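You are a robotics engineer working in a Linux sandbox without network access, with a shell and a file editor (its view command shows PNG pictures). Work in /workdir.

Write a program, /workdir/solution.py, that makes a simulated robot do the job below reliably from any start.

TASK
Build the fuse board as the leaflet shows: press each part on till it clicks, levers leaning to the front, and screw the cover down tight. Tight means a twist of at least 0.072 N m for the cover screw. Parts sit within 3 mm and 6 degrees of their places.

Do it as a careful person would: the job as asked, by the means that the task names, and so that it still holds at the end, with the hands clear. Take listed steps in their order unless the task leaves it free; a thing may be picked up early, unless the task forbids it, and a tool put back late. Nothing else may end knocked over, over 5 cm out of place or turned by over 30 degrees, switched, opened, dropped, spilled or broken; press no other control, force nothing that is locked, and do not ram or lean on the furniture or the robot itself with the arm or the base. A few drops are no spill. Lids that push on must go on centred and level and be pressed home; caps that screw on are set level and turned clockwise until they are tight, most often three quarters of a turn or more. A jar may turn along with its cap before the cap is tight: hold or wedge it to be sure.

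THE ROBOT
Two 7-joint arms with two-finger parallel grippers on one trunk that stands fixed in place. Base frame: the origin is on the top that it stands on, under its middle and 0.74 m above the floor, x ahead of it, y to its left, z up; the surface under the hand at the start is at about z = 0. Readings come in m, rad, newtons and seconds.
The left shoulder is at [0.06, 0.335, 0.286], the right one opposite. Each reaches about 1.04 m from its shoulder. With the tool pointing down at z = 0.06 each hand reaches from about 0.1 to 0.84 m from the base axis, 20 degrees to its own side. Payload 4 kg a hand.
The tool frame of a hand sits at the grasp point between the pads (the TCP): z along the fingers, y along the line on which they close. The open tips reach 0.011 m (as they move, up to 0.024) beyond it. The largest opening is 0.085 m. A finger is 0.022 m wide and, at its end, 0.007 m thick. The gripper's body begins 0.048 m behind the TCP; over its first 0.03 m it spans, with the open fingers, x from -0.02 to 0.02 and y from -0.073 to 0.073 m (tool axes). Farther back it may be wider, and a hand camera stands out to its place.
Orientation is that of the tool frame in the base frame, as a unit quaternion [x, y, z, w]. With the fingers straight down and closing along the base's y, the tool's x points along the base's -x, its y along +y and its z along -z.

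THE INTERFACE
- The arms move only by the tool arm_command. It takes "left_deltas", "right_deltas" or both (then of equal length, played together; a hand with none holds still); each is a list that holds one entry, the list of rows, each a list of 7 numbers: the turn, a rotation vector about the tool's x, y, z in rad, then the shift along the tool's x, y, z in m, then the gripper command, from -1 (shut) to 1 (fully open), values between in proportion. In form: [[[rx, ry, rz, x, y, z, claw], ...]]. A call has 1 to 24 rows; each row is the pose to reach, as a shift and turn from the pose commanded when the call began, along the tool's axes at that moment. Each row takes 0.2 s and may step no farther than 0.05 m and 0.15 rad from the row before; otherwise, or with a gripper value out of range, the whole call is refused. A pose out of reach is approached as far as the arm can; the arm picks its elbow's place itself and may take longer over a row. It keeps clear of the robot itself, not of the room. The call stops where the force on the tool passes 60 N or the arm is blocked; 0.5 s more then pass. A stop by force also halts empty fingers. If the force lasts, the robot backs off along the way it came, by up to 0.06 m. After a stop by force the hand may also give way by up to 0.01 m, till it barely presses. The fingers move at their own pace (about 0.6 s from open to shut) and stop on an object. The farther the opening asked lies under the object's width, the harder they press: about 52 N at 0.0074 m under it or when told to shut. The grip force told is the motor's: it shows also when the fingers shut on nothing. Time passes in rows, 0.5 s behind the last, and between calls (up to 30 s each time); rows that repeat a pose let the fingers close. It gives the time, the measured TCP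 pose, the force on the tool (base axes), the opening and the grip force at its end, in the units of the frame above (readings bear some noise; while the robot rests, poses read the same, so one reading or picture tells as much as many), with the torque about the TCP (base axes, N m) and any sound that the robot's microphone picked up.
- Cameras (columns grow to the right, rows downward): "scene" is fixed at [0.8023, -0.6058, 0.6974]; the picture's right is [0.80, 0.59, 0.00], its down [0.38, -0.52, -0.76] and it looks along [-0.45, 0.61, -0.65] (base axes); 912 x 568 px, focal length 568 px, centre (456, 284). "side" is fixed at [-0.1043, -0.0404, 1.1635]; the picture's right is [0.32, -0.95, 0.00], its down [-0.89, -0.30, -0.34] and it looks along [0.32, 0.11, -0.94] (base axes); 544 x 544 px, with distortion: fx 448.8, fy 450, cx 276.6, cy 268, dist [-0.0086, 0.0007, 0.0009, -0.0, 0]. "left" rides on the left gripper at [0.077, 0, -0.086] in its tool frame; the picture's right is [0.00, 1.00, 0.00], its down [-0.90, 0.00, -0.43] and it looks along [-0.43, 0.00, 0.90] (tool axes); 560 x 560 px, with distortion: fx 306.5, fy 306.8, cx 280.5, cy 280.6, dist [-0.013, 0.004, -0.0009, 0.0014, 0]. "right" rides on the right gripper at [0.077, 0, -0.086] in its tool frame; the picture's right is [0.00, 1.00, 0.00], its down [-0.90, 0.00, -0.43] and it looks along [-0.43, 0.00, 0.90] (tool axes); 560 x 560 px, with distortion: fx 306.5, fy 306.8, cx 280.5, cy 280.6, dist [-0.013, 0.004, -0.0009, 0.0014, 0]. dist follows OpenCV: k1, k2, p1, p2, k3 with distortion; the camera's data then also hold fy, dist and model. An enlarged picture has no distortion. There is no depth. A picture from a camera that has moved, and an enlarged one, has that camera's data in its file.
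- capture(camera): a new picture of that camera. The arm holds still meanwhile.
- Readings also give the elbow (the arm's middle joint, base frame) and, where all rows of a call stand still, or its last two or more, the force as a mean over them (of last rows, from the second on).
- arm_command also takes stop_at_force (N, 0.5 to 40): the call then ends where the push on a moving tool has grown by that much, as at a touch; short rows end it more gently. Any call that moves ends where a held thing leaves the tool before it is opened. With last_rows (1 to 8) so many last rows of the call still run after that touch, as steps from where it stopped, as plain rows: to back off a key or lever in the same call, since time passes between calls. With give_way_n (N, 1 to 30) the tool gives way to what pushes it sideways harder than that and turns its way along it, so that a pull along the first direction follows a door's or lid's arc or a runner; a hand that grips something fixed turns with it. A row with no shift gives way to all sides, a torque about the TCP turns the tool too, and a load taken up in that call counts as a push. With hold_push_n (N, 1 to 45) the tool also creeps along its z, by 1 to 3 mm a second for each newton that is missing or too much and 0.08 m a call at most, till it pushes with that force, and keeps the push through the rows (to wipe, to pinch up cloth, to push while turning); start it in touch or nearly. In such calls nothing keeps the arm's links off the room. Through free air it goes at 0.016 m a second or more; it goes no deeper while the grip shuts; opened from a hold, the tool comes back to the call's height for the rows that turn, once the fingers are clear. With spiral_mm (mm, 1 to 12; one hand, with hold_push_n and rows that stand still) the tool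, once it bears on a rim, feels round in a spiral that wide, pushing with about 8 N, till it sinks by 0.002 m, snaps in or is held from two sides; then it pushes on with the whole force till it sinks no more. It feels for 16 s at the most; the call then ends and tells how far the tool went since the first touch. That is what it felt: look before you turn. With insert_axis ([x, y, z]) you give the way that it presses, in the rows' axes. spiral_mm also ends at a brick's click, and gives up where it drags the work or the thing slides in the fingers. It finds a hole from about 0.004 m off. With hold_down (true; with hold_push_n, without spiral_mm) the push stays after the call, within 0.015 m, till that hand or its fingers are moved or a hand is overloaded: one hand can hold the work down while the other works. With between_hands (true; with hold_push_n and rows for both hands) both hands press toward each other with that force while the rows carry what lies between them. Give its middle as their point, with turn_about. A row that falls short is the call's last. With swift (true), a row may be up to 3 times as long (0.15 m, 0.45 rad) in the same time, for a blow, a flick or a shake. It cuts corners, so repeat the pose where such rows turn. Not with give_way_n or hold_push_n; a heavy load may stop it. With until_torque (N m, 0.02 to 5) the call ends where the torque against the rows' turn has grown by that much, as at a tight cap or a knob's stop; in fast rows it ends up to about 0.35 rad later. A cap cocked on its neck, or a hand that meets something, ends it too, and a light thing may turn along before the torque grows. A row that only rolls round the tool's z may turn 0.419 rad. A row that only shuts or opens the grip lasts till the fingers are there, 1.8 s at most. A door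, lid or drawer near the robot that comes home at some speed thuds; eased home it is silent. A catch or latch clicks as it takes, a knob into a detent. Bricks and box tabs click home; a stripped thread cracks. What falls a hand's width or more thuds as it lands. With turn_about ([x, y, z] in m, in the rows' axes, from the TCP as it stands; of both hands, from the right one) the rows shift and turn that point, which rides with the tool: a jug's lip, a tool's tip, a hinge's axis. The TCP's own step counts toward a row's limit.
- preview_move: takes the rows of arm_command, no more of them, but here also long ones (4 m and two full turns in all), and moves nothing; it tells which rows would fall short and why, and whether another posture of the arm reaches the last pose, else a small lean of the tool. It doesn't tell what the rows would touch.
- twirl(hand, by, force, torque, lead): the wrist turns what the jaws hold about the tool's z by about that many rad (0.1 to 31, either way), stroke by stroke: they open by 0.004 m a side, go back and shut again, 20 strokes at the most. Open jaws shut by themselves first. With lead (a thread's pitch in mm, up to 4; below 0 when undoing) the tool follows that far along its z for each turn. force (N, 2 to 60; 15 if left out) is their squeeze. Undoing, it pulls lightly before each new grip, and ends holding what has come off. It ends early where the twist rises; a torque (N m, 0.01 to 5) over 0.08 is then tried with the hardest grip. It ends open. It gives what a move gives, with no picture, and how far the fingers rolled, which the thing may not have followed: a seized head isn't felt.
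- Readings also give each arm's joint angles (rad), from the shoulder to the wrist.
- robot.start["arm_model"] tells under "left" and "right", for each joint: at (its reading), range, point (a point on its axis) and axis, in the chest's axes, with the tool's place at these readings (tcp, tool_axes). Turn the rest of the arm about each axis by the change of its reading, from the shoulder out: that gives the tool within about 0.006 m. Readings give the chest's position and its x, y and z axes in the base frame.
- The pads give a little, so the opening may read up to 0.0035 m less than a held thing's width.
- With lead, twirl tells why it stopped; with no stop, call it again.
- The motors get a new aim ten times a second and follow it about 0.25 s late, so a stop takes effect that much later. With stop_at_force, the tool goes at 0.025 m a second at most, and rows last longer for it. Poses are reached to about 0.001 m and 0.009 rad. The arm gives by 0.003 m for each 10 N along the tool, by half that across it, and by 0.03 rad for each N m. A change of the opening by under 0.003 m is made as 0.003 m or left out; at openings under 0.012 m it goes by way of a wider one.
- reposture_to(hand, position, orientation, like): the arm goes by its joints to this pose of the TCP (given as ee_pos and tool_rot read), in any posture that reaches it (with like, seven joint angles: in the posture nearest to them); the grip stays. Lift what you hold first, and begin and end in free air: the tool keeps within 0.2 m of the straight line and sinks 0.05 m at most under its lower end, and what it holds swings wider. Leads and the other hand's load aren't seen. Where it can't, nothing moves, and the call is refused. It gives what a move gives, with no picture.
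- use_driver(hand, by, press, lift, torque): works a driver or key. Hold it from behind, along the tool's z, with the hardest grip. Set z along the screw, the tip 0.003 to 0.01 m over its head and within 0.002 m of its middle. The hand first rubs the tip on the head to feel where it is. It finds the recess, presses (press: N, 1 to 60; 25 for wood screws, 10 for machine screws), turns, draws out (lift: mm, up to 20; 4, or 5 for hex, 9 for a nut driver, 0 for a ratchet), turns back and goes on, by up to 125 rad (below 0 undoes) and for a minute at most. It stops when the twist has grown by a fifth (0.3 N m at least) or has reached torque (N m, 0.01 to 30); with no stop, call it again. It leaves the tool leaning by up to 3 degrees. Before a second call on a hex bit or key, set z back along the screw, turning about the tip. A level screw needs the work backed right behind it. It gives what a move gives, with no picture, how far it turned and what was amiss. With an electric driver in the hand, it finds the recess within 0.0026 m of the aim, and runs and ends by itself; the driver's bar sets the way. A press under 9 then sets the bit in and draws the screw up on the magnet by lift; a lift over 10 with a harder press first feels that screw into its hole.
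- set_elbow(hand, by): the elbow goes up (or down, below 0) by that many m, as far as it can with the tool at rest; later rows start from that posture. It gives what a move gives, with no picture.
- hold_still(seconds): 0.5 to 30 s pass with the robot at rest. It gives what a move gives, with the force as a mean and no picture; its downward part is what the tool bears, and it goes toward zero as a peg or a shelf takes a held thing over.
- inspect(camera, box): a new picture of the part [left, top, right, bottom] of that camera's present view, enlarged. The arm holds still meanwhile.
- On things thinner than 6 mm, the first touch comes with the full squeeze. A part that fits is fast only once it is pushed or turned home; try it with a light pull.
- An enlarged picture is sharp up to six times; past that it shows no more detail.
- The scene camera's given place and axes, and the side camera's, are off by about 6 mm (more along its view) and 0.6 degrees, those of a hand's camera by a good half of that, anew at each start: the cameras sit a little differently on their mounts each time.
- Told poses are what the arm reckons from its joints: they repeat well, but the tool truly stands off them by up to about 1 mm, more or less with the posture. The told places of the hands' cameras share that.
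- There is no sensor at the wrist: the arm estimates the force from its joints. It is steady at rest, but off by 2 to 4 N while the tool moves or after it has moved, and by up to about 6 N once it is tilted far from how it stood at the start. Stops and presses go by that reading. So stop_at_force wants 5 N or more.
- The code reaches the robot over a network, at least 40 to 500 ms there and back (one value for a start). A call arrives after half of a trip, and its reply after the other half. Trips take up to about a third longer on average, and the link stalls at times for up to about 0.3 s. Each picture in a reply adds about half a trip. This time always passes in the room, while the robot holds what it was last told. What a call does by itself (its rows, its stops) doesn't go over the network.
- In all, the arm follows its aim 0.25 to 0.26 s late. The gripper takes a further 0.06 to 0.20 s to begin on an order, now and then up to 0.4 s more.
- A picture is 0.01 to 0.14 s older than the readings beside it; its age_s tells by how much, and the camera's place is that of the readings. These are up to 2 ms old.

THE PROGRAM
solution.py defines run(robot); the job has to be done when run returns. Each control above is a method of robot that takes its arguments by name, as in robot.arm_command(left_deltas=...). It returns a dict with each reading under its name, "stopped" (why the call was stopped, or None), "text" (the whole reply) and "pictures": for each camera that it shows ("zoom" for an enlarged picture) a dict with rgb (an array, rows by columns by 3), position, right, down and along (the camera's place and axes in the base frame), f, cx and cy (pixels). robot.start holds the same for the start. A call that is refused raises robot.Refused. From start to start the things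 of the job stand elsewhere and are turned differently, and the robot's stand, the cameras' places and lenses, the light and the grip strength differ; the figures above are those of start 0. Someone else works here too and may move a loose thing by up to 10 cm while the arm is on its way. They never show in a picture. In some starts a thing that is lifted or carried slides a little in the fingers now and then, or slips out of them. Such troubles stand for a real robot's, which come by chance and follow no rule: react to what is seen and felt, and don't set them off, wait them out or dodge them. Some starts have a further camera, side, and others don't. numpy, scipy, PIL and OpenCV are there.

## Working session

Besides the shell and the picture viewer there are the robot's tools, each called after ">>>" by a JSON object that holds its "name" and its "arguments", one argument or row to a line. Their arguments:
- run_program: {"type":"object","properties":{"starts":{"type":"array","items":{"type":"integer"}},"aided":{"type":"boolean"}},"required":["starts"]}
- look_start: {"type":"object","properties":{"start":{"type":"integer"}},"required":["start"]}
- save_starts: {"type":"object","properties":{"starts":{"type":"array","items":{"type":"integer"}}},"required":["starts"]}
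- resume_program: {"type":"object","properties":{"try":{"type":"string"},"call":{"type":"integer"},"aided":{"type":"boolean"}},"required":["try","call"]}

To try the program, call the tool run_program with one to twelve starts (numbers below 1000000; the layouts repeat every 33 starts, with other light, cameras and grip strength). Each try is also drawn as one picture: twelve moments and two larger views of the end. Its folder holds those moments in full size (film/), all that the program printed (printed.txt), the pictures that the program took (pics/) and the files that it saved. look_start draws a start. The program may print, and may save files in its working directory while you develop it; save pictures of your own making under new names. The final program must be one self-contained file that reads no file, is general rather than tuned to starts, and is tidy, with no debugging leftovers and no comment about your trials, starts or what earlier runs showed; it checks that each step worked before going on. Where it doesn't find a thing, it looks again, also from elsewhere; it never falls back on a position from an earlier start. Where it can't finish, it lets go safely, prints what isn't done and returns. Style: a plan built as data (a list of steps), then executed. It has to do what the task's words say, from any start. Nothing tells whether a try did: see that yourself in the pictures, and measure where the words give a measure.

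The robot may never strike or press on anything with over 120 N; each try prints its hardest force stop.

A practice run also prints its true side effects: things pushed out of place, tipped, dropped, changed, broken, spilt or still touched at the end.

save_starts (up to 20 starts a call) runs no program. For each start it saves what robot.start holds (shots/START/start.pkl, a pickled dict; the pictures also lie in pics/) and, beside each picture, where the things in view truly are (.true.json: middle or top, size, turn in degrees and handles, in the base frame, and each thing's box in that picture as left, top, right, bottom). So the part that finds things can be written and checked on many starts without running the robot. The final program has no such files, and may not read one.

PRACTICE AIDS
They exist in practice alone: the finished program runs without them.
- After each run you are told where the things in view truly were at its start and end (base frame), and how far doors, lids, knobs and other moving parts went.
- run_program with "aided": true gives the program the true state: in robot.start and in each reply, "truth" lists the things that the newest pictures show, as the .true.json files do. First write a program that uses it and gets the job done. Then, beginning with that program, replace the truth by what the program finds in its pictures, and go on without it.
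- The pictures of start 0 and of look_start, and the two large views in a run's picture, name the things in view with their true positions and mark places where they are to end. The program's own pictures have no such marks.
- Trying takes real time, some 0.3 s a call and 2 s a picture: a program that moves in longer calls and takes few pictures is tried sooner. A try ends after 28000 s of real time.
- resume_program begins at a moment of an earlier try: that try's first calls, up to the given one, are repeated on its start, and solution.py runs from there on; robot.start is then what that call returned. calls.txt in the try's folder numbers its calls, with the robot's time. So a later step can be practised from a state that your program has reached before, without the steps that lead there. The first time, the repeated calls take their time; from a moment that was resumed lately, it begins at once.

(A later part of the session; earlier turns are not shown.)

```bash
cd /workdir && cat src/i_scout.py src/j_hands.py
```

```text
# ---------------------------------------------------------------- looking

SURVEY_FLOOR = 0.41                 # till the bench is known, the hands stay above this
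WIDE_VIEWS = [                      # arm, camera's place, what it looks at, heading in degrees
    (1, (0.38, -0.13, 0.55), (0.2, -0.13, 0), 20), (1, (0.47, -0.22, 0.55), (0.5, -0.22, 0), 10),
    (1, (0.42, -0.43, 0.55), (0.3, -0.38, 0), -15), (0, (0.4, 0.52, 0.55), (0.22, 0.54, 0), 25),
    (0, (0.46, 0.42, 0.55), (0.48, 0.42, 0), 10), (0, (0.4, 0.13, 0.55), (0.24, 0.13, 0), -25),
    (0, (0.55, 0.08, 0.57), (0.78, 0, 0), -20)]
FOUND = 0.33                        # the grade from which a sighting counts
TRUST = 0.06                        # by how much a new idea of a thing's pose has to beat the old one
RAW_SPREAD = np.array([8 * MM, 8 * MM, 8 * MM, 0.02, 0.02, 0.04])       # the errors of a view before calibration
VIEW_SPREAD = np.array([1.5 * MM, 1.5 * MM, MM, 0.004, 0.004, 0.006])   # and after it
GRIP_SPREAD = np.array([3 * MM, 0.8 * MM, 3 * MM, 0.012, 0.1, 0.012])
PLACE_SPREAD = np.array([2 * MM, 1.5 * MM, 2 * MM, 0.015, 0.03, 0.015])


class Scout:
    """Keeps the poses of the things up to date from the hands' pictures."""

    def __init__(self, planner, pilot):
        self.planner, self.pilot, self.box = planner, pilot, planner.box

    def look(self, arm, at=None, span=0.0):
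        """A view from an arm's camera; enlarged to span around a point, if one is given."""
        robot = [body for each in self.planner.arms for body in each.bodies()] + [(shape, np.eye(4)) for shape in mast_shapes()]
        return View(arm.picture(at, span), arm.pose @ arm.camera, arm.mount, robot)

    def vacant(self, thing, at, *without):
        """Whether a thing at a pose would be clear of all else that is known."""
        others = [(shape.envelope, T) for shape, T in self.planner.bodies(thing, *without)]
        return thing.shape.clearance(at[None], others, SNUG)[0] > -3.5 * MM

    def note(self, thing, seen):
        thing.pose, thing.seen = seen.pose, seen
        for other in self.planner.things:
            if other.nest and other.nest[0] is thing:
                other.pose = seen.pose @ other.nest[1]

    def find(self, things, areas, views, fallen=True):
        """Searches areas (view, middle, span) for things and gives each its best sighting that is vacant. Tells those found."""
        sightings, bodies = [], self.planner.bodies(*things)
        for view, middle, span in areas:
            plans = cache(partial(Plan, view, middle=middle, span=span, bodies=bodies))
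            for thing in things:
                for template in thing.templates[:None if fallen else len(thing.rests)]:
                    known = [(thing.pose, TRUST)] if thing.pose is not None and thing.template_at(thing.pose) is template else []
                    for guess, trust in known + [(guess, 0) for guess in plans(template.cell).search(template, 3)]:
                        if self.vacant(thing, guess, *things) and not any(
                                other is thing and np.all(np.less(gap(guess, seen.pose), (2 * template.cell, 0.12))) for _, seen, other in sightings):
                            seen = examine(template, guess, views, bodies, 2 * template.cell)
                            sightings.append((seen.grade + trust, seen, thing))
        missing = list(things)
        for _, seen, thing in sorted(sightings, key=lambda entry: -entry[0]):
            if thing in missing and seen.grade > FOUND and self.vacant(thing, seen.pose, *missing):
                self.note(thing, seen)
                missing.remove(thing)
        return [thing for thing in things if thing not in missing]

    def refine(self, thing, views):
        """Fits a thing that has been found more closely, and checks which way round it is."""
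        bodies, middle = self.planner.bodies(thing), pose(thing.shape.middle)
        seen = examine(thing.seen.template, thing.pose, views, bodies, 3 * MM)
        if template := thing.template_at(turned := seen.pose @ middle @ HALF_TURN @ inv(middle)):
            if (other := examine(template, turned, views, bodies, 3 * MM)).grade > seen.grade + TRUST:
                seen = other
        if seen.grade > FOUND:
            self.note(thing, seen)
        return seen

    def sight(self, thing, view, spread, reaches):
        """A fixed thing as one view shows it, with all the errors of that view."""
        return fit(thing.shape, thing.pose, [view], thing.pose, spread, reaches, self.planner.bodies(thing))

    def calibrate(self, views):
        """Finds how the cameras truly sit on the hands, from (arm, view) of the box."""
        for reaches in ((10 * MM, 6 * MM, 3 * MM, 2 * MM), (3 * MM, 2 * MM, MM)):
            fits = [(arm, view, self.sight(self.box, view, RAW_SPREAD, reaches)) for arm, view in views
                    if view.shows(apply(self.box.pose, self.box.shape.vertices)).mean() > 0.6]
            sightings = [(arm.side, view.told, inv(view.pose) @ seen.pose, seen.doubt) for arm, view, seen in fits if seen.support > 0.45]
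            self.box.pose = calibrate(self.box.pose, sightings, {arm.side: arm.mount for arm in self.planner.arms})

    def fence(self):
        """Keeps the hands from the board behind the things and the wall at their side, and notes where the bench surely is."""
        points = np.vstack([apply(T, shape.vertices) for shape, T in self.planner.bodies()[len(self.planner.fixtures):]] + [np.zeros(3)])
        self.planner.bench = ConvexHull(points[:, :2]).equations
        local = apply(inv(self.box.pose), points[:-1]) / MM
        back, left = max(local[:, 1].max(), 400), local[:, 0].min() - 150
        self.planner.fixtures += [(Shape([solid]), self.box.pose) for solid in (
            block("", both(1500), (back, back + 200), (0, SURVEY_FLOOR / MM)), block("", (left - 300, left), both(1500), (0, 1500)))]
        self.planner.floor = 0.0

    def survey(self):
        """Finds all things from above and calibrates the cameras on the box."""
        planner, arms, areas, views = self.planner, self.planner.arms, [], []
        for arm in arms:
            arm.claw = FULL_OPENING
            arm.rise(max(SURVEY_FLOOR + 0.04 - arm.pose[2, 3], 0))
        planner.floor = SURVEY_FLOOR

        def take(arm, target):
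            views.append((arm, view := self.look(arm)))
            areas.append((view, np.array(target), 0.32))

        for index, eye, target, heading in WIDE_VIEWS:
            if self.pilot.travel(arms[index], eye_pose(eye, target, heading * DEG)):
                take(arms[index], target)
        for view, middle, span in areas:
            last = self.box.seen
            if self.find([self.box], [(view, middle, span)], [view]) and last and last.grade * last.shown > self.box.seen.grade * self.box.seen.shown:
                self.box.pose, self.box.seen = last.pose, last
        if self.box.pose is None:
            raise Stuck("the box can't be found")
        self.calibrate(views)
        leaflet, *others = sorted((thing for thing in planner.things if thing is not self.box and thing.rests), key=lambda thing: -thing.shape.radius)
        behind = apply(self.box.pose, (0, 0.32, 0.1))
        if arm := self.pilot.overlook(arms, behind, 0.52):
            take(arm, behind)
        if not self.find([leaflet], [(view, behind, 0.18) for _, view in views[-4:]], [view for _, view in views]):
            self.search(leaflet, behind)
        for group in (others[:1], others[1:]):
            self.find(group, areas, [view for _, view in views], fallen=False)
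        self.fence()
        for arm in arms:
            bearing = math.atan2(*(self.box.middle - arm.chain.shoulder)[1::-1])
            for angle in (-85, 85, 0):
                if self.pilot.overlook([arm], self.box.middle, 0.25, bearing + (angle + np.array([0, -15, 15])) * DEG):
                    views.append((arm, self.look(arm)))
        self.calibrate(views)
        for thing in others:
            if thing.pose is None:
                self.search(thing)
            else:
                self.refine(thing, [view for _, view in views])

    def search(self, thing, start=None):
        """Looks for a thing from many places, first near to start or to where it was last."""
        if start is None:
            start = np.median([each.middle for each in ([thing] if thing.pose is not None else self.planner.things) if each.pose is not None], axis=0)
        thing.pose = thing.nest = None
        places, bench = grid(*(np.arange(low, high, 0.2) for low, high in BENCH.T), [0.02]), self.planner.bench
        if bench is not None:
            places = places[(places[:, :2] @ bench[:, :2].T + bench[:, 2]).max(1) < 0.12]
        for place in [start * (1, 1, 0) + 0.02 * Z, *places[np.argsort(np.linalg.norm(places - start, axis=1))]]:
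            with suppress(Snag):
                if arm := self.pilot.overlook([arm for arm in self.planner.arms if not arm.load], place, 0.28 + 1.2 * thing.shape.radius):
                    view = self.look(arm)
                    self.review(view, thing)
                    if self.find([thing], [(view, place, 0.22)], [view]):
                        self.refine(thing, [view])
                        return
        raise Stuck(f"the {thing.name} can't be found")

    def review(self, view, *without):
        """Checks the loose things that a view shows, and follows those that have been moved."""
        for thing in self.planner.things:
            if thing.loose and thing.pose is not None and thing.seen and thing not in without and view.shows(thing.middle[None])[0]:
                here = examine(thing.seen.template, thing.pose, [view], self.planner.bodies(thing), 3 * MM)
                if here.shown > 0.7 and here.grade < 0.7 * FOUND:
                    before = thing.seen
                    if self.find([thing], [(view, thing.middle, 0.13)], [view]) and thing.seen.grade < 1.5 * FOUND:
                        self.note(thing, before)

    def respot(self, arm, thing):
        """Looks at a thing on the bench anew. Tells whether it is in the picture."""
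        view = self.look(arm)
        self.review(view, thing)
        if not thing.nest:
            return bool(self.find([thing], [(view, thing.middle, 0.12)], [view])) and self.refine(thing, [view]).shown > 0.4
        self.refine(thing.nest[0], [view])
        seen = fit(thing.shape, thing.pose, [self.look(arm, thing.middle, 0.04)], thing.pose, VIEW_SPREAD * (1, 1, 0, 0, 0, 0),
                   (2 * MM, MM, MM / 2), self.planner.bodies(thing))
        thing.pose = seen.pose
        return seen.support > 0.35

    def centre(self, arm, shape, at):
        """Finds a small round thing at a known height. Gives its shift from a pose, and how well the view bears that out."""
        view = self.look(arm, apply(at, shape.middle), 0.03)
        seen = best_fit(shape, at, [view], pose(at[:3, 3]), np.array([1.5, 1.5, 0, 0, 0, 0]) * MM, steps(x=(-2, 0, 2), y=(-2, 0, 2)), ())
        return seen.pose @ inv(at), seen.support

    def sense_load(self, arm, view):
        """Finds how a held thing sits between the pads. Tells how well the view bears that out."""
        thing = arm.load
        settle = partial(best_fit, thing.shape, thing.pose, [view], arm.pads, GRIP_SPREAD, bodies=self.planner.bodies(thing))
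        seen = settle(steps(x=(-5, 0, 5), z=(-5, 0, 5)))
        if seen.support < 0.66:
            seen = settle(steps(x=np.arange(-14, 15, 7), z=np.arange(-14, 15, 7), pitch=np.arange(-24, 25, 12)))
        arm.hold(thing, replace(arm.grip, pose=inv(seen.pose) @ arm.pose))
        return seen.support

    def anchor(self, view, thing):
        """Shifts a view so that a fixed thing shows where it is known to be. Gives the shift; None if too little of it shows."""
        seen = self.sight(thing, view, VIEW_SPREAD, (4 * MM, 2 * MM, MM, MM / 2))
        if seen.support < 0.4 or np.linalg.det(seen.doubt) > np.prod(VIEW_SPREAD ** 2) / 500:
            return None
        view.told = (error := thing.pose @ inv(seen.pose)) @ view.told
        return error

    def gauge(self, thing, views, anchor, holder=None):
        """Fits a thing, held or in place, as views show it against a fixed one. The first view is the holder's, if there is one."""
        errors = [self.anchor(view, anchor) for view in views]
        own = errors[0] if holder and errors[0] is not None else np.eye(4)
        frame = own @ holder.pads if holder else thing.pose @ pose(thing.shape.middle)
        seen = best_fit(thing.shape, own @ thing.pose, [view for view, error in zip(views, errors) if error is not None], frame,
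                        PLACE_SPREAD, [*steps(x=(0, -3, 3)), *steps(z=(-3, 3))], self.planner.bodies(thing))
        if own is errors[0]:
            holder.hold(thing, replace(holder.grip, pose=inv(seen.pose) @ own @ holder.pose))
        return seen


# ---------------------------------------------------------------- taking, passing on and setting down

SMALL = 0.02                        # the radius under which a thing shows well only in enlarged pictures
TOUCH = 9                           # newtons by which the push grows when the hand meets something


class Hands:
    """Gets a thing into the grip that its berth calls for."""

    def __init__(self, planner, pilot, scout):
        self.planner, self.pilot, self.scout = planner, pilot, scout

    def holder(self, thing):
        return next((arm for arm in self.planner.arms if arm.load is thing), None)

    def arrive(self, arm, path, alone=True):
        """Brings the tool to the start of a short path that it has to follow next."""
        if not self.pilot.travel(arm, path[0], path, alone):
            raise Snag(f"no route for the {arm.side} arm")

    def see_load(self, arm):
        """Looks at what a hand holds. Gives the view, and whether the thing could be made out in it."""
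        thing, before = arm.load, arm.load.middle
        if not arm.grips(arm.grip):
            raise Snag(f"the {thing.name} is no longer held as it was")
        view = self.scout.look(arm)
        support = self.scout.sense_load(arm, view) if thing.shape.radius > SMALL else 1
        return view, support > (0.45 if np.linalg.norm(thing.middle - before) < 4 * MM else 0.62)

    def check_load(self, arm):
        """The same in free air, where a thing that can't be made out is laid down to be taken anew. Gives the view."""
        thing, (view, clear) = arm.load, self.see_load(arm)
        if not clear:
            arm.play([arm.pose] * 2)
            if arm.grips(arm.grip):
                self.lay_down(arm)
                self.scout.search(thing)
            raise Snag(f"the {thing.name} can't be made out in the hand")
        return view

    def approach(self, thing, holds):
        """Brings a hand over a thing for the first of the (arm, grip) that has a route, and gives that pair or None."""
        for arm, grip in itertools.islice(holds, 6):
            path, arm.claw = descent(thing.pose @ grip.pose), grip.ready
            if self.pilot.travel(arm, path[0], path):
                return arm, grip
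        return None

    def pick(self, thing, arm, grip):
        """Takes the thing over which the hand hovers."""
        for _ in range(3):
            before = thing.pose
            if not self.scout.respot(arm, thing):
                self.scout.search(thing)
            distance, angle = gap(before, thing.pose)
            tool = thing.pose @ grip.pose
            if gap(arm.pose, raised(tool, HOVER))[0] > 0.02 or angle > 0.3 or self.planner.fits(arm, thing, thing.pose, grip) == math.inf:
                raise Snag(f"the {thing.name} is not as it was")
            arm.go(raised(tool, HOVER))
            if distance < 5 * MM:
                break
        if arm.feel(tool, TOUCH) and arm.pose[2, 3] > tool[2, 3] + 2.5 * MM:
            arm.go(raised(tool, HOVER))
            raise Snag(f"the hand met something over the {thing.name}")
        arm.set_claw(0)
        if not arm.grips(grip):
            width = arm.opening
            arm.set_claw(max(grip.ready, width + SLACK))
            arm.go(raised(tool, HOVER))
            raise Snag(f"the fingers shut to {width:.0f} mm at the {thing.name}")
        thing.nest, thing.home = None, thing.pose if thing.home is None else thing.home
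        arm.hold(thing, grip)
        arm.go(raised(arm.pose, HOVER), 0.012)
        self.check_load(arm)

    def let_go(self, arm, opening, at):
        """Leaves the held thing at a pose, and rises clear of it."""
        thing = arm.load
        arm.hold(None, None)
        thing.pose = at
        arm.set_claw(opening)
        arm.rise(HOVER)

    def set_down(self, arm, at):
        """Sets the held thing on the bench."""
        thing = arm.load
        self.arrive(arm, descent(at @ arm.grip.pose))
        self.scout.review(self.check_load(arm), thing)
        tool = at @ arm.grip.pose
        if not self.scout.vacant(thing, at) or gripper_shape(arm.grip.width).lowest(tool) < 0:
            raise Snag(f"the {thing.name} can't be set down as planned")
        arm.go(raised(tool, HOVER))
        resting = arm.force
        if not arm.feel(raised(tool, 6 * MM), TOUCH):
            arm.feel(raised(tool, -3 * MM), 5, 1.2 * MM)
        if arm.pose[2, 3] > tool[2, 3] + 5 * MM:
            arm.go(raised(tool, HOVER))
            raise Snag(f"something is under the {thing.name}")
        arm.ease(resting)
        self.let_go(arm, arm.grip.ready, at)
        if not self.scout.respot(arm, thing):
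            self.scout.search(thing)

    def lay_down(self, arm):
        """Lowers what a hand holds, however it sits there, till it touches a free part of the bench, and lets go."""
        thing = arm.load
        for tool in itertools.islice(self.planner.clearings(arm), 5):
            top = raised(tool, thing.shape.radius + HOVER)
            if np.allclose(tool[:2], arm.pose[:2]) or self.pilot.travel(arm, top, through([top, tool])):
                resting = arm.force
                arm.feel(tool, 6)
                arm.ease(resting)
                return self.let_go(arm, FULL_OPENING, thing.pose)
        raise Stuck(f"there is no place to set the {thing.name} down")

    def hand_over(self, giver, meeting):
        thing, taker, grip = giver.load, self.planner.other(giver), meeting.grip
        self.arrive(giver, advance(meeting.pose @ giver.grip.pose)[::-1])
        taker.claw = grip.ready
        self.arrive(taker, advance(thing.pose @ grip.pose), alone=False)
        giver.play([giver.pose])
        self.check_load(giver)
        if not self.planner.compatible(giver.grip, grip, 2 * SNUG):
            raise Snag(f"the {thing.name} has slid too far to be handed over")
        frame, starts = pose(thing.middle, taker.pose[:3, :3]), steps(x=(-3.5, 0, 3.5), y=(-3, 0, 3))
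        tool = best_fit(thing.shape, thing.pose, [self.scout.look(taker)], frame, np.repeat([1.5 * MM, 0.01], 3), starts, ()).pose @ grip.pose
        taker.go(clear := tool @ shift(z=-STANDOFF))
        if not taker.feel(tool, TOUCH):
            taker.set_claw(0)
        if taker.claw or not taker.grips(grip):
            taker.set_claw(grip.ready)
            taker.go(clear)
            raise Snag(f"the {taker.side} hand didn't get hold of the {thing.name}")
        giver.set_claw(giver.grip.ready)
        giver.hold(None, None)
        taker.hold(thing, grip)
        giver.go(giver.pose @ shift(z=-STANDOFF), 0.015)

    def clear_away(self, blocker, thing):
        """Moves a part that is in the way to a free place well away from a thing."""
        holds = self.planner.holds(blocker, blocker.pose, self.planner.everyway(blocker))
        if not (hold := self.approach(blocker, (hold[:2] for hold in holds))):
            raise Stuck(f"the {blocker.name} is in the way and can't be reached")
        self.pick(blocker, *hold)
        self.put_aside(hold[0], thing.middle)

    def put_aside(self, arm, away_from=None):
        planner, thing = self.planner, arm.load
        everyway = planner.everyway(thing)
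        if not resting_grip(thing, arm.grip):
            if meeting := planner.meeting(arm, thing, arm.grip, [hold for hold in everyway if resting_grip(thing, hold[1])]):
                self.hand_over(arm, meeting)
                arm = planner.other(arm)
        if (at := planner.stopover(arm, thing, arm.grip, everyway, away_from)) is not None:
            return self.set_down(arm, at)
        self.lay_down(arm)
        self.scout.search(thing)

    def bring(self, thing, berth):
        """Ends with the thing held over its berth. Gives the arm, and the pose that the thing is to get."""
        planner = self.planner
        for arm in planner.arms:
            if arm.load not in (None, thing):
                self.put_aside(arm)
        finishers = planner.finishers(thing, berth)
        for _ in range(12):
            if not (arm := self.holder(thing)):
                if hold := self.approach(thing, planner.first_holds(thing, finishers)):
                    self.pick(thing, *hold)
                elif blocker := planner.blocker(thing):
                    self.clear_away(blocker, thing)
                else:
                    self.scout.search(thing)
                    raise Snag(f"no way to take the {thing.name} is found")
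            elif docking := planner.docking(arm, thing, arm.grip, berth):
                self.arrive(arm, berth.path(docking[1] @ arm.grip.pose))
                self.check_load(arm)
                if planner.docking(arm, thing, arm.grip, replace(berth, poses=[docking[1]])):
                    return arm, docking[1]
            elif meeting := planner.meeting(arm, thing, arm.grip, finishers):
                self.hand_over(arm, meeting)
            elif (at := planner.stopover(arm, thing, arm.grip, finishers)) is not None \
                    or (at := planner.stopover(arm, thing, arm.grip, planner.passers(thing, finishers))) is not None:
                self.set_down(arm, at)
            else:
                self.put_aside(arm)
        raise Snag(f"the {thing.name} doesn't get into a good grip")

    def take_stock(self):
        """After a snag: notes where it came, and finds out whether what was held still is."""
        for arm in self.planner.arms:
            if arm.errand is not None:
                arm.shunned.append((arm.errand, SETBACK))
        for arm in self.planner.arms:
            arm.play([arm.pose] * 2)
            if (thing := arm.load) and not arm.grips(arm.grip):
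                if arm.opening > 3:
                    self.lay_down(arm)
                arm.hold(None, None)
                arm.set_claw(FULL_OPENING)
                self.scout.search(thing)
        for thing in self.planner.things:
            if thing.pose is None and self.planner.bench is not None:
                self.scout.search(thing)
```

```bash
cd /workdir && cat src/k_fitter.py src/z_plan.py
```

```text
# ---------------------------------------------------------------- the steps of the job

HARDEST_PUSH = 52                   # newtons
TWIST = 0.3                         # N m to which the screws are done up: well over the noise of the reading
DRIVER_PUSH = 12                    # newtons
STROKE, STROKES = 270 * DEG, 14     # of the screwdriver
UNWIND = 3 * DEG                    # by which it is turned back to free its tip
RECESS = 3 * MM                     # how deep that goes into a head
COVER_TOP = 37                      # mm
SEATED = 2.4 * MM, 4 * DEG          # how far from its place a part may be seen to sit
HEAD = np.array([0, 0, 20 * MM])    # the top of a screw
SCREW_DEPTH = 13                    # mm by which a screw sinks into its hole before it is turned


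class Landing:
    """Guides a thing to its berth under the eyes of both hands, measuring it against a fixed anchor."""

    def __init__(self, hands, thing, berth, anchor, span=0.11):
        self.hands, self.scout, self.thing, self.berth, self.anchor, self.span = hands, hands.scout, thing, berth, anchor, span
        self.arm, self.target = hands.bring(thing, berth)
        foot = thing.shape.skin[thing.shape.skin[:, 2] < 0.051]
        self.marks = foot[::len(foot) // 40]
        self.helper = hands.pilot.watch(self.arm, self.target, apply(self.target, self.marks))
        self.tool, self.top, self.resting = self.target @ self.arm.grip.pose, self.arm.pose[2, 3], self.arm.force

    @property
    def height(self):
        """Of the thing above its place."""
        return self.arm.pose[2, 3] - self.tool[2, 3]

    def leave(self):
        self.arm.rise(max(self.top - self.arm.pose[2, 3], 0))

    def back_out(self, reason):
        self.leave()
        raise Snag(f"the {self.thing.name} {reason}")

    def views(self, *arms):
        here, there = (apply(T, self.marks.mean(0)) for T in (self.thing.pose, self.target))
        return [self.scout.look(arm, (here + there) / 2, self.span + np.linalg.norm(here - there) / 2) for arm in arms if arm]

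    def locate(self):
        """Finds where the held thing is, and so where the tool has to go. Gives the thing's pose."""
        if not self.arm.grips(self.arm.grip):
            self.back_out("is no longer held as it was")
        whole, _ = self.hands.see_load(self.arm)
        own = self.views(self.arm) if self.anchor.shape.radius < SMALL else [whole]
        seen = self.scout.gauge(self.thing, own + self.views(self.helper), self.anchor, self.arm)
        self.tool = self.target @ inv(seen.pose) @ self.arm.pose
        return seen.pose

    def descend(self):
        """Takes the thing along its way, and holds it exactly at the last point of that."""
        arm, way = self.arm, self.berth.way
        self.locate()
        if not self.hands.planner.docking(arm, self.thing, arm.grip, replace(self.berth, poses=[self.target])):
            self.back_out("has slid in the fingers")
        arm.go(pose(way[0]) @ self.tool)
        arm.trim(pose(way[0]) @ self.tool)
        arm.heard = ""
        for offset in way[1:]:
            if arm.feel(pose(offset) @ self.tool, TOUCH):
                self.back_out(f"met something {self.height / MM:.0f} mm above its place")
        self.align()

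    def align(self):
        arm, offset = self.arm, pose(self.berth.way[-1])
        for _ in range(3):
            errors = np.abs(apply(self.locate(), self.marks) - apply(offset @ self.target, self.marks)).max(0)
            if errors.max() > 9 * MM:
                self.back_out("has slid in the fingers")
            if np.all(errors < (0.6 * MM, 0.6 * MM, 2 * MM)):
                break
            arm.play([offset @ self.tool])
            arm.trim(offset @ self.tool)
        self.resting = arm.force

    def touch(self, force=7):
        """Goes straight down till it touches, or is a little under the place."""
        self.arm.feel(raised(self.arm.pose, -self.height - 5 * MM), force, 1.5 * MM)

    def press(self):
        """Pushes straight down, ever harder, till there is a click. Tells whether there was one."""
        arm = self.arm
        self.touch()
        arm.trim(raised(self.tool, self.height))
        for push in range(15, 2 * HARDEST_PUSH, 7):
            if "snap" in arm.heard or arm.force[2] - self.resting[2] > HARDEST_PUSH:
                break
            arm.bear(min(push, HARDEST_PUSH + 6), self.resting, self.tool[:3, 3])
        arm.ease(self.resting)
        return "snap" in arm.heard

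    def release(self):
        """Lets go, and finds how the thing then sits."""
        self.arm.ease(self.resting)
        self.hands.let_go(self.arm, self.arm.grip.width + SLACK, self.target)
        self.thing.loose, self.thing.seen = False, None
        seen = self.scout.gauge(self.thing, self.views(self.arm, self.helper), self.anchor)
        self.thing.pose = seen.pose
        return seen


class Winder:
    """Turns a screw with the driver that a hand holds to its head."""

    def __init__(self, arm, screw, top):
        self.arm, self.screw, self.top = arm, screw, top
        self.start, self.twists, self.seats = arm.load.pose, [], []

    @property
    def tip(self):
        return self.arm.load.pose[:3, 3]

    @property
    def head(self):
        return apply(self.screw.pose, HEAD)

    def push(self, rows):
        self.arm.step([np.eye(4)] * rows, hold_push_n=DRIVER_PUSH)

    def tight(self):
        """Whether two readings show a twist well over what has been usual."""
        usual = np.median(self.twists)
        if self.arm.torque[2] < usual + TWIST:
            return False
        self.push(2)
        return self.arm.torque[2] > usual + 0.8 * TWIST

    def stroke(self):
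        """Presses the tip into the head and turns. Tells how far, and whether the screw is then tight."""
        arm, track = self.arm, []
        self.push(7)
        for angle in np.arange(9) * STROKE / 9:
            track.append((angle, self.tip))
            self.twists.append(arm.torque[2])
            if arm.roll(STROKE / 9, hold_push_n=DRIVER_PUSH) or not arm.grips(arm.grip) or np.linalg.norm((self.tip - self.head)[:2]) > 4 * MM:
                raise Snag(f"the screwdriver has slid off the {self.screw.name}")
            self.screw.pose = raised(self.screw.pose, np.clip(self.tip[2] + RECESS, self.top + 2 * MM, self.head[2]) - self.head[2])
            if tight := self.tight():
                break
        deepest = min(tip[2] for _, tip in self.seats + track)
        self.seats += [(turned, tip) for turned, tip in track if tip[2] < deepest + 1.2 * MM]
        return angle + STROKE / 9, tight

    def recess(self):
        """Where the tip has to be as a stroke begins. Held a little off its axis, it seems to go round a small circle in the recess."""
        terms = np.array([(1, np.exp(-1j * angle)) for angle, _ in self.seats] + [(0, 0.7)])
        place = np.linalg.lstsq(terms, np.array([complex(*tip[:2]) for _, tip in self.seats] + [0]), rcond=None)[0].sum()
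        return np.array([place.real, place.imag, self.head[2] - RECESS])

    def swing_back(self, angle):
        """Draws the tip out, turns back, and holds it over the recess again."""
        arm, place = self.arm, self.recess() + 2 * RECESS * self.start[:3, 2]
        arm.step([pose(height * MM * self.start[:3, 2] @ arm.pose[:3, :3]) for height in (6, 12)])
        if self.tip[2] < place[2] - MM:
            arm.rise(place[2] - self.tip[2])
        for _ in range(2):
            arm.roll(-angle / 2)
        arm.play([pose(place, self.start[:3, :3]) @ arm.grip.pose])
        for _ in range(3):
            if np.linalg.norm((place - self.tip)[:2]) > 0.35 * MM:
                arm.play([pose(place - self.tip) @ arm.pose])

    def wind(self):
        """Turns till the screw is tight. While its head stands high, it has to be so at two strokes."""
        was_tight = False
        for _ in range(STROKES):
            angle, tight = self.stroke()
            self.arm.roll(-UNWIND)
            if tight and (was_tight or self.head[2] < self.top + 6.5 * MM):
                return
            self.swing_back(angle - UNWIND)
            was_tight = tight
        raise Snag(f"the {self.screw.name} doesn't get tight")


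class Fitter:
    def __init__(self, robot, things):
        self.things = {thing.name: thing for thing in things}
        self.arms, self.box = [Arm(robot, "left"), Arm(robot, "right")], self.things["box"]
        self.planner = Planner(self.arms, self.box, things, [(shape, np.eye(4)) for shape in mast_shapes()])
        self.pilot = Pilot(self.planner)
        self.scout = Scout(self.planner, self.pilot)
        self.hands = Hands(self.planner, self.pilot, self.scout)

    def berth(self, place, way, twins=(UPRIGHT,), lean=17 * DEG, frame=None):
        """A berth from a place and a way in, given in mm in the frame of the box or in another one."""
        frame = self.box.pose if frame is None else frame
        return Berth([frame @ pose(np.multiply(place, MM)) @ twin for twin in twins], np.multiply(way, MM) @ self.box.pose[:3, :3].T, lean)

    def survey(self):
        self.scout.survey()

    def press_on(self, name, place, way, twins=(UPRIGHT,)):
        landing = Landing(self.hands, self.things[name], self.berth(place, way, twins), self.box)
        landing.descend()
        if not landing.press():
            landing.locate()
            if not landing.press():
                landing.back_out("didn't click")
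        landing.release()

    def put_on_cover(self, name, place, way):
        landing = Landing(self.hands, self.things[name], self.berth(place, way, lean=35 * DEG), self.box, span=0.19)
        landing.descend()
        landing.touch(TOUCH)
        landing.release()

    def set_screw(self, name, hole, way):
        screw, hole = self.things[name], self.things["cover"].pose @ pose(np.multiply(hole, MM))
        berth = self.berth((0, 0, 4 - SCREW_DEPTH), way, ROUND, 47 * DEG, hole)
        arm, target = self.hands.bring(screw, berth)
        error, support = self.scout.centre(arm, disc_shape(3.4), hole)
        tool = (error if support > 0.6 else UPRIGHT) @ target @ arm.grip.pose
        arm.go(pose(berth.way[-1]) @ tool)
        arm.seek(8, 6)
        if arm.pose[2, 3] > tool[2, 3] + 2.5 * MM or not arm.grips(arm.grip):
            arm.rise(berth.way[0][2])
            raise Snag(f"the {name} doesn't go into its hole")
        self.hands.let_go(arm, arm.grip.width + SLACK, hole @ shift(z=-SCREW_DEPTH * MM))
        error, support = self.scout.centre(arm, screw.shape, screw.pose)
        if support < 0.45 or np.linalg.norm(error[:3, 3]) > 4 * MM:
            screw.pose = None
            raise Snag(f"the {name} isn't seen in its hole")
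        screw.loose = False

    def over_head(self, screw, driver, way):
        """The most upright berth in which the driver can turn a screw; if possible, in the hand that has it."""
        head, holder = apply(screw.pose, HEAD), self.hands.holder(driver)
        berths = [Berth([pose(head) @ turn(unit(np.cross(Z, arm.chain.shoulder - head)) * lean * DEG) @ spun
                         for arm in self.arms[:2 if lean else 1] for spun in ROUND], np.multiply(way, MM), 15 * DEG, STROKE + 0.2)
                  for lean in (0, 3, 6, 9)]
        kept = (berth for berth in berths if holder and self.planner.docking(holder, driver, holder.grip, berth))
        for berth in itertools.chain(kept, (berth for berth in berths if self.planner.finishers(driver, berth))):
            return berth
        raise Stuck(f"the {screw.name} is out of the screwdriver's reach")

    def tighten(self, name, way):
        screw, driver = self.things[name], self.things["screwdriver"]
        landing = Landing(self.hands, driver, self.over_head(screw, driver, way), screw, span=0.04)
        landing.descend()
        self.pilot.park(self.planner.other(landing.arm))
        landing.touch(5)
        try:
            Winder(landing.arm, screw, self.things["cover"].pose[2, 3] + COVER_TOP * MM).wind()
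        finally:
            landing.leave()

    def put_back(self, name):
        tool = self.things[name]
        places = tool.home @ np.array([shift(y=aside * MM) for aside in (0, -8, 8, -16, 16)])
        place = places[np.argmax(tool.shape.clearance(places, self.planner.bodies(tool), 0.07))]
        self.hands.set_down(*self.hands.bring(tool, Berth([place], np.array([HOVER * Z]), 66 * DEG)))

    def withdraw(self):
        for arm in self.arms:
            self.pilot.park(arm)

    def give_up(self):
        """Sets down what the hands hold and takes them away, as far as that can be done."""
        for arm in self.arms * 2:
            for action in (self.hands.put_aside, self.hands.lay_down):
                with suppress(Snag, Stuck):
                    if arm.load:
                        action(arm)
        for arm in self.arms:
            with suppress(Snag):
                self.pilot.park(arm)


# ---------------------------------------------------------------- the plan

MODULES = {"isolator": "red", "surge module": "orange", "earth leakage trip": "black", "purple breaker": "purple",
           "blue breaker": "blue", "grey breaker": "grey", "yellow breaker": "yellow", "green breaker": "green", "blank": "dark"}
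SCREWS = {"left screw": -SCREW_X, "right screw": SCREW_X}
ONTO_RAIL = [(-5, 0, 92), (-5, 0, 30), (-0.2, 0, 25), (0, 0, 11)]
TRIES = 6


def make_things():
    holder = Thing("screw holder", holder_shape((-HOLDER_X, HOLDER_X)), [UPRIGHT], bulk=holder_shape(), loose=False, part=False)
    return [Thing("box", box_shape(), [UPRIGHT], loose=False), holder, screw("left screw", holder, -HOLDER_X), screw("right screw", holder, HOLDER_X),
            Thing("leaflet", leaflet_shape(), [shift(y=-95 * MM)], bulk=leaflet_bulk(), loose=False, part=False),
            *itertools.starmap(module, MODULES.items()), bar("green bar", "green"), bar("blue bar", "blue"), busbar(), cover(), driver()]


def make_plan():
    """The steps in the leaflet's order: a label, what to do, and with what. Places are in mm in the frame of the box."""
    plan = [("find everything", Fitter.survey, {})]
    plan += [(f"press on the {name}", Fitter.press_on, dict(name=name, place=(x, TRAY_Y, 30.5), way=[(0, 0, 60), (0, 0, 10)], twins=[UPRIGHT, HALF_TURN]))
             for name, x in (("green bar", -TRAY_X), ("blue bar", TRAY_X))]
    plan += [(f"press on the {name}", Fitter.press_on, dict(name=name, place=(SLOTS[colour][0], RAIL_Y, 9), way=ONTO_RAIL))
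             for name, colour in MODULES.items()]
    plan += [("press on the busbar", Fitter.press_on, dict(name="busbar", place=(-27, -52, 51.5), way=[(0, 0, 50), (0, 0, 12)])),
             ("put on the cover", Fitter.put_on_cover, dict(name="cover", place=(0, 0, 40), way=[(0, 0, 62), (0, 0, 4)]))]
    plan += [(f"set the {name} in its hole", Fitter.set_screw, dict(name=name, hole=(x, 0, COVER_TOP), way=[(0, 0, 40), (0, 0, 12)]))
             for name, x in SCREWS.items()]
    plan += [(f"tighten the {name}", Fitter.tighten, dict(name=name, way=[(0, 0, 28), (0, 0, 9)])) for name in SCREWS]
    return plan + [("put the screwdriver back", Fitter.put_back, dict(name="screwdriver")), ("take the hands away", Fitter.withdraw, {})]


def carry_out(fitter, action, arguments):
    """Does one step, taking it up again after each snag."""
    for arm in fitter.arms:
        arm.errand, arm.shunned = None, []
    for attempt in range(TRIES):
        try:
            if attempt:
                fitter.hands.take_stock()
            return action(fitter, **arguments)
        except Snag as snag:
            print(f"  {snag}")
    raise Stuck("it went wrong too often")


def run(robot):
    fitter, plan = Fitter(robot, make_things()), make_plan()
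    for index, (label, action, arguments) in enumerate(plan):
        print(label)
        try:
            carry_out(fitter, action, arguments)
        except Exception as reason:
            fitter.give_up()
            print(f"Stopped: {reason}. Not done: {'; '.join(step[0] for step in plan[index:])}.")
            return
    print("The fuse board is built.")
```

```bash
cd /workdir && cat src/d_vision.py src/d_vision_search.py
```

```text
# ---------------------------------------------------------------- pictures, and fitting shapes to them

EDGE_SLOPE = 0.04
SIZE_SPREAD = 0.4 * MM              # by how much a thing may be larger or smaller than its shape
MOUNT_SPREAD = np.array([2.5 * MM, 2.5 * MM, 4 * MM, 0.005, 0.005, 0.005])
ARM_SPREAD = np.array([0.4 * MM, 0.4 * MM, 0.4 * MM, 0.003, 0.003, 0.002])


def in_sight(eye, points, bodies):
    """Which points none of the bodies hides from eye."""
    seen = np.ones(len(points), bool)
    for shape, T in bodies:
        if seen.any():
            local = apply(inv(T), np.vstack([eye, points[seen]]))
            seen[seen] = (1 - shape.cast(local[0], local[1:])[0]) * np.linalg.norm(local[1:] - local[0], axis=1) < 1.5 * MM
    return seen


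class View:
    """A picture from a hand's camera. The camera's mount is shared, so that a better one corrects old views too."""

    def __init__(self, picture, told, mount, robot=()):
        self.picture, self.told, self.mount, self.robot = picture, told, mount, robot
        self.focal = np.array([picture["f"], picture.get("fy", picture["f"])])
        self.centre = np.array([picture["cx"], picture["cy"]]) - 0.5
        self.size = np.array(picture["rgb"].shape[1::-1])

    @cached_property
    def shade(self):
        return np.log(cv2.GaussianBlur(self.picture["rgb"].astype(np.float32), (0, 0), 0.7) + 12)

    @property
    def pose(self):
        return nudge(self.told, self.mount)

    @cached_property
    def tints(self):
        return tints(self)

    def project(self, points):
        local = apply(inv(self.pose), points)
        flat = np.clip(local[..., :2] / np.maximum(local[..., 2:], 1e-3), -1.6, 1.6)
        k1, k2, p1, p2, _ = self.picture.get("dist", np.zeros(5))
        square = (flat ** 2).sum(-1, keepdims=True)
        flat = flat * (1 + k1 * square + k2 * square ** 2 + 2 * (flat @ (p2, p1))[..., None]) + square * (p2, p1)
        return self.centre + self.focal * flat

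    def grain(self, point):
        """The width of a pixel at a point."""
        return np.linalg.norm(point - self.told[:3, 3]) / self.focal[0]

    def shows(self, points, bodies=()):
        """Which points are in the picture and hidden neither by the robot nor by the given bodies."""
        uv = self.project(points)
        seen = ((uv > 3) & (uv < self.size - 4)).all(-1)
        seen[seen] = in_sight(self.pose[:3, 3], points[seen], (*self.robot, *bodies))
        return seen

    @staticmethod
    def read(image, uv):
        uv = uv.astype(np.float32)
        return cv2.remap(image, uv[..., 0], uv[..., 1], cv2.INTER_LINEAR, borderMode=cv2.BORDER_REPLICATE)

    def edges(self, shape, T, reach, bodies):
        """For points on the shape's outline: how a motion moves them across it, and the edges that lie within reach."""
        grain = self.grain(apply(T, shape.middle))
        points, along, weight = shape.outline(apply(inv(T), self.pose[:3, 3]), max(5 * grain, shape.radius / 40))
        points, along = apply(T, points), along @ T[:3, :3].T
        seen = self.shows(points, bodies)
        if seen.sum() < 8:
            return None
        points, along = points[seen], along[seen]
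        uv = self.project(points)
        motion = (self.project(points[:, None] + 1e-4 * np.eye(3)) - uv[:, None]) / 1e-4
        tangent = unit(np.einsum("ij,ijk->ik", along, motion))
        normal = tangent[:, ::-1] * (-1, 1)
        ticks = np.arange(-(far := math.ceil(max(reach / grain, 1.5) + 1)), far + 0.1, 0.5)
        across = uv[:, None] + ticks[:, None] * normal[:, None]
        profile = sum(self.read(self.shade, across + k * tangent[:, None]) for k in (-1.5, 0, 1.5)) / 3
        slope = np.linalg.norm(profile[:, 2:] - profile[:, :-2], axis=2)
        before, here, after = slope[:, :-2], slope[:, 1:-1], slope[:, 2:]
        peak = (here > before) & (here >= after)
        places = ticks[2:-2] + np.where(peak, 0.25 * (before - after) / np.minimum(before - 2 * here + after, -1e-9), 0)
        strengths = peak * here ** 2 / (here ** 2 + EDGE_SLOPE ** 2)
        return points, np.einsum("ijk,ik->ij", motion, normal), places, strengths, weight[seen], np.full(len(uv), grain)


@dataclass
class Fit:
    pose: np.ndarray
    support: float = 0.0            # the share of the outline that has an edge under it
    doubt: np.ndarray = None        # the covariance of the shift and turn in the frame of the fit


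def fit(shape, guess, views, frame, spread, reaches, bodies=()):
    """Moves a shape till its outline lies on the edges in the views. spread: how far it may shift and turn in frame."""
    move, result = np.zeros(6), Fit(guess, 0.0, np.diag(np.square(spread)))
    for reach in reaches:
        found = [e for view in views if (e := view.edges(shape, result.pose, reach, bodies))]
        if not found:
            return Fit(result.pose, 0.0, result.doubt)
        width = max(e[2].shape[1] for e in found)
        points, across, weight, grain = (np.concatenate([e[i] for e in found]) for i in (0, 1, 4, 5))
        places, strengths = (np.vstack([np.pad(e[i], ((0, 0), (0, width - e[i].shape[1]))) for e in found]) for i in (2, 3))
        swell = (across * (points - apply(result.pose, shape.middle))).sum(1) * SIZE_SPREAD / shape.radius
        moved = nudge(frame, move * spread)
        across = across @ moved[:3, :3]
        J = np.column_stack([np.hstack([across, np.cross(apply(inv(moved), points), across)]) * spread, swell])
        step = np.zeros(7)
        for share in (0.6, 0.5, 0.4, 0.3, 0.25, 0.2, 0.15, 0.1, 0.1):
            blur = np.maximum(share * reach / grain, 0.7)
            misses = places - (J @ step)[:, None]
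            pulls = strengths * np.exp(-0.5 * (misses / blur[:, None]) ** 2)
            scale = 0.25 * weight / (pulls.sum(1) + 0.15) / blur ** 2
            stiffness = J.T @ (J * (scale * pulls.sum(1))[:, None]) + np.eye(7)
            step += np.linalg.solve(stiffness, J.T @ (scale * (pulls * misses).sum(1)) - np.append(move, 0) - step)
        move += step[:6]
        tolerance = np.maximum(0.8, 0.3 * MM / grain)[:, None]
        result = Fit(nudge(frame, move * spread) @ inv(frame) @ guess,
                     np.average((strengths * np.exp(-0.5 * (misses / tolerance) ** 2)).max(1), weights=weight),
                     np.linalg.inv(stiffness)[:6, :6] * np.outer(spread, spread))
    return result


def best_fit(shape, guess, views, frame, spread, starts, bodies):
    """The best of several fits, each of which starts a step (shift and turn in frame) away from the guess."""
    fits = [fit(shape, nudge(frame, step) @ inv(frame) @ guess, views, nudge(frame, step), spread, (3 * MM, 1.5 * MM, MM), bodies) for step in starts]
    return max(fits, key=lambda seen: seen.support - np.dot(gap(guess @ pose(shape.middle), seen.pose @ pose(shape.middle)), (4, 0.1)))


def steps(x=(0,), y=(0,), z=(0,), pitch=(0,)):
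    """All combinations of shifts in mm and of turns about y in degrees."""
    return grid(x, y, z, [0], pitch, [0]) * np.repeat([MM, DEG], 3)


def calibrate(box, sightings, mounts):
    """The place of the box and the cameras' mounts that agree best with all its sightings; mounts are changed in place."""
    def place(x):
        return box @ shift(x[0], x[1]) @ turn(Z * x[2])

    def misses(x):
        guessed = dict(zip(mounts, x[3:].reshape(-1, 6)))
        rows = [(x[3:].reshape(-1, 6) / MOUNT_SPREAD).ravel()]
        for side, told, seen, doubt in sightings:
            error = inv(place(x)) @ nudge(told, guessed[side]) @ seen
            rows.append(np.linalg.solve(np.linalg.cholesky(doubt + np.diag(ARM_SPREAD ** 2)), [*error[:3, 3], *rotvec(error)]))
        return np.concatenate(rows)

    x = least_squares(misses, np.concatenate([np.zeros(3), *mounts.values()]), loss="soft_l1", f_scale=2, x_scale=1e-3).x
    for mount, better in zip(mounts.values(), x[3:].reshape(-1, 6)):
        mount[:] = better
    return place(x)


# ---------------------------------------------------------------- finding things on the bench

WOOD = np.array([0.17, -0.28])
HUES = {"blue": (-0.3, 0.52), "green": (-0.5, -0.46), "purple": (0.33, 0.55), "red": (0.75, -0.02), "orange": (0.56, -0.56),
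        "yellow": (0.17, -0.95), "brass": (0.18, -0.7), "copper": (0.42, -0.48)}
SHADES = {"white": (0, 0, 0.2, 2), "paper": (0.03, -0.04, -0.3, 2), "grey": (0, 0, -0.15, 0.4), "steel": (0.03, -0.05, -0.1, 2),
          "dark": (0.02, -0.02, -2, -0.15), "black": (0.02, -0.02, -3, -0.05), "cream": (0.12, -0.28, 0.25, 2), "timber": (0.19, -0.32, 0, 0.5)}
BENCH = np.array([[-0.2, -0.75], [1.2, 0.9]])


def tints(view):
    """For each pixel its hue against a neutral grey, and its brightness against the wood around it."""
    hue, light = view.shade[..., [0, 2]] - view.shade[..., 1:2], view.shade.mean(2)
    wood = np.array([0.2, -0.33])
    for width in (0.09, 0.06, 0.04):
        share = np.exp(-0.5 * ((hue[::4, ::4] - wood) ** 2).sum(2) / width ** 2) * (light[::4, ::4] > 4)
        wood = (np.tensordot(share, hue[::4, ::4], 2) + 50 * wood) / (share.sum() + 50)
    around = [cv2.GaussianBlur(share * weight, (0, 0), 7) + 0.02 * (share * weight).mean() + 1e-6 * guess
              for weight, guess in ((light[::4, ::4], light.mean()), (1, 1))]
    return np.dstack([hue - wood + WOOD, light - cv2.resize(around[0] / around[1], light.shape[::-1])]).astype(np.float32)


def likeness(tint, colour):
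    """How much tints look like a colour, from 0 to 1."""
    if colour in HUES:
        hue = np.float32(HUES[colour])
        strength = np.clip(tint[..., :2] @ (hue / (hue @ hue)), 0.75, 2.5)
        miss = (tint[..., :2] - strength[..., None] * hue) / (0.14 * strength[..., None])
        return np.exp(-0.5 * (miss[..., 0] ** 2 + miss[..., 1] ** 2))
    red, blue, darkest, brightest = SHADES[colour]
    miss = ((tint[..., 0] - red) ** 2 + (tint[..., 1] - blue) ** 2) / 0.11 ** 2
    return np.exp(-0.5 * (miss + ((tint[..., 2] - np.clip(tint[..., 2], darkest, brightest)) / 0.13) ** 2))


class Template:
    """How a shape looks from above in one of its resting poses: spots of colour and bits of edge."""

    def __init__(self, shape, rest):
        self.shape, self.rest = shape, rest
        self.cell = (2.5 if shape.radius < 0.08 else 4 if shape.radius < 0.2 else 8) * MM
        corners = apply(rest, shape.vertices)
        self.reach = np.linalg.norm(corners[:, :2], axis=1).max()
        ticks = np.arange(-self.reach, self.reach, self.cell / 2)
        eye, targets = apply(inv(rest), Z), apply(inv(rest), grid(ticks, ticks, [0]))
        depth, face = shape.cast(eye, targets)
        self.spots = {}
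        for colour in sorted(set(shape.colours[face]) & {*HUES, *SHADES}):
            mask = ((shape.colours[face] == colour) & (shape.planes[face, :3] @ rest[2, :3] > 0.4)).reshape(len(ticks), -1)
            inward = cv2.distanceTransform(mask.astype(np.uint8), cv2.DIST_L2, 3).ravel()
            core = np.flatnonzero(inward >= max(min(2, inward.max()), 0.5))
            if len(core):
                core = np.random.default_rng(0).permutation(core)[:16]
                self.spots[colour] = eye + depth[core, None] * (targets[core] - eye)
        points, along, weight = shape.outline(eye, 2 * self.cell)
        along = along @ rest[:3, :3].T
        weight = np.cumsum(weight * np.linalg.norm(along[:, :2], axis=1))
        picks = np.searchsorted(weight, np.linspace(0, weight[-1], 50)[1:-1])
        self.rim, self.slant = points[picks], np.arctan2(along[picks, 1], along[picks, 0])

    def tone(self, T, view, bodies):
        """For each colour, the likeness of the picture at its spots that show."""
        found = {}
        for colour, spots in self.spots.items():
            seen = view.shows(spots := apply(T, spots), [(self.shape, T), *bodies])
            if seen.any():
                found[colour] = likeness(view.read(view.tints, view.project(spots[seen])[None])[0], colour)
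        return found


class Plan:
    """A view redrawn from straight above, for any height over the bench."""

    def __init__(self, view, cell, middle, span, bodies):
        self.view, self.cell, self.layers, self.maps = view, cell, {}, {}
        self.corner, self.size = middle[:2] - span, np.full(2, 4 * math.ceil(span / cell / 2))
        blur = 0.3 * cell / view.grain(middle)
        self.tints, self.shade = (cv2.GaussianBlur(image, (0, 0), blur) for image in (view.tints, view.shade))
        self.vacant = self.spread(lambda points: np.all([shape.beyond(apply(inv(T), points)) > 0 for shape, T in bodies]
                                                        + [np.ones(len(points))], axis=0), 5 * MM) > 0.5

    def spread(self, function, height):
        """A smooth function of points, over the whole plan."""
        ticks = (np.arange(self.size[0] // 4) * 4 + 1.5) * self.cell
        values = function(grid(self.corner[0] + ticks, self.corner[1] + ticks, [height]))
        return cv2.resize(values.reshape(len(ticks), len(ticks), -1).astype(np.float32), None, fx=4, fy=4)

    def layer(self, level):
        if level not in self.layers:
            uv, seen = (self.spread(function, level * self.cell) for function in (self.view.project, self.view.shows))
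            shade = self.view.read(self.shade, uv)
            dx, dy = (cv2.Sobel(shade, -1, *order, scale=1 / 8) for order in ((0, 1), (1, 0)))
            xx, yy, xy = (cv2.transform(a * b, np.ones((1, 3))) for a, b in ((dx, dx), (dy, dy), (dx, dy)))
            total = xx + yy + 4 * EDGE_SLOPE ** 2
            self.layers[level] = self.view.read(self.tints, uv), (yy - xx) / total, -2 * xy / total, seen > 0.9
        return self.layers[level]

    def evidence(self, level, feature, border):
        """A map, from 0 to 255, for a colour or for edges of one slant, given in eighths of a half turn."""
        if (key := (level, feature, border)) not in self.maps:
            tint, straight, skew, seen = self.layer(level)
            value = likeness(tint, feature) if isinstance(feature, str) else \
                straight * math.cos(feature * math.pi / 4) + skew * math.sin(feature * math.pi / 4)
            self.maps[key] = np.pad((255 * np.where(seen, value, 0.25)).astype(np.int16), border, constant_values=64)
        return self.maps[key]

    def search(self, template, count):
        """The likeliest poses of a template."""
        border = 16 * math.ceil(template.reach / self.cell / 16 + 0.1)
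        yaws = np.linspace(0, 2 * math.pi, 4 * math.ceil(template.reach / self.cell * 0.8), endpoint=False)

        def total(points, features, T):
            cells = np.round(apply(T, points) / self.cell).astype(int)
            added = np.zeros(self.size, np.int16)
            for (i, j, level), feature in zip(cells, features):
                added += self.evidence(level, feature, border)[border + i:, border + j:][:self.size[0], :self.size[1]]
            return added * np.float32(1 / 255 / len(cells))

        scores = []
        for yaw in yaws:
            T = turn(Z * yaw) @ template.rest
            colour = sum(total(spots, itertools.repeat(colour), T) for colour, spots in template.spots.items())
            scores.append(colour / len(template.spots) + 1.5 * total(template.rim, np.round((template.slant + yaw) * 8 / math.pi).astype(int) % 8, T))
        scores, poses, clear = np.array(scores) * self.vacant, [], max(3, int(0.3 * template.reach / self.cell))
        for _ in range(count):
            k, i, j = np.unravel_index(scores.argmax(), scores.shape)
            if scores[k, i, j] < 0.75:
                break
            poses.append(shift(*self.corner + self.cell * np.array([i, j])) @ turn(Z * yaws[k]) @ template.rest)
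            scores[np.abs(wrap(yaws - yaws[k])) < 0.6, max(i - clear, 0):i + clear + 1, max(j - clear, 0):j + clear + 1] = 0
        return poses


@dataclass
class Sighting:
    grade: float
    pose: np.ndarray
    template: Template
    shown: float


def examine(template, guess, views, bodies, reach=4 * MM):
    """Fits a thing that rests on the bench to the views that show it, and grades how well they bear it out."""
    middle = apply(guess, template.shape.middle)
    shown = [view.shows(apply(guess, template.rim[::3]), bodies).mean() for view in views]
    ranks = np.argsort([-share ** 2 / view.grain(middle) for share, view in zip(shown, views)])[:3]
    views = [views[i] for i in ranks if shown[i] > max(0.2, 0.6 * max(shown))]
    spread = np.array([reach, reach, 0, 0, 0, reach / template.shape.radius])
    result = fit(template.shape, guess, views, pose(middle), spread, (reach, reach / 2), bodies)
    tones = [template.tone(result.pose, view, bodies) for view in views]
    means = [np.concatenate(values).mean() for colour in template.spots if (values := [t[colour] for t in tones if colour in t])]
    tone = math.exp(np.mean(np.log(np.add(means, 0.03)))) if means else 0.0
    return Sighting(result.support * math.sqrt(tone), result.pose, template, max(shown))
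```

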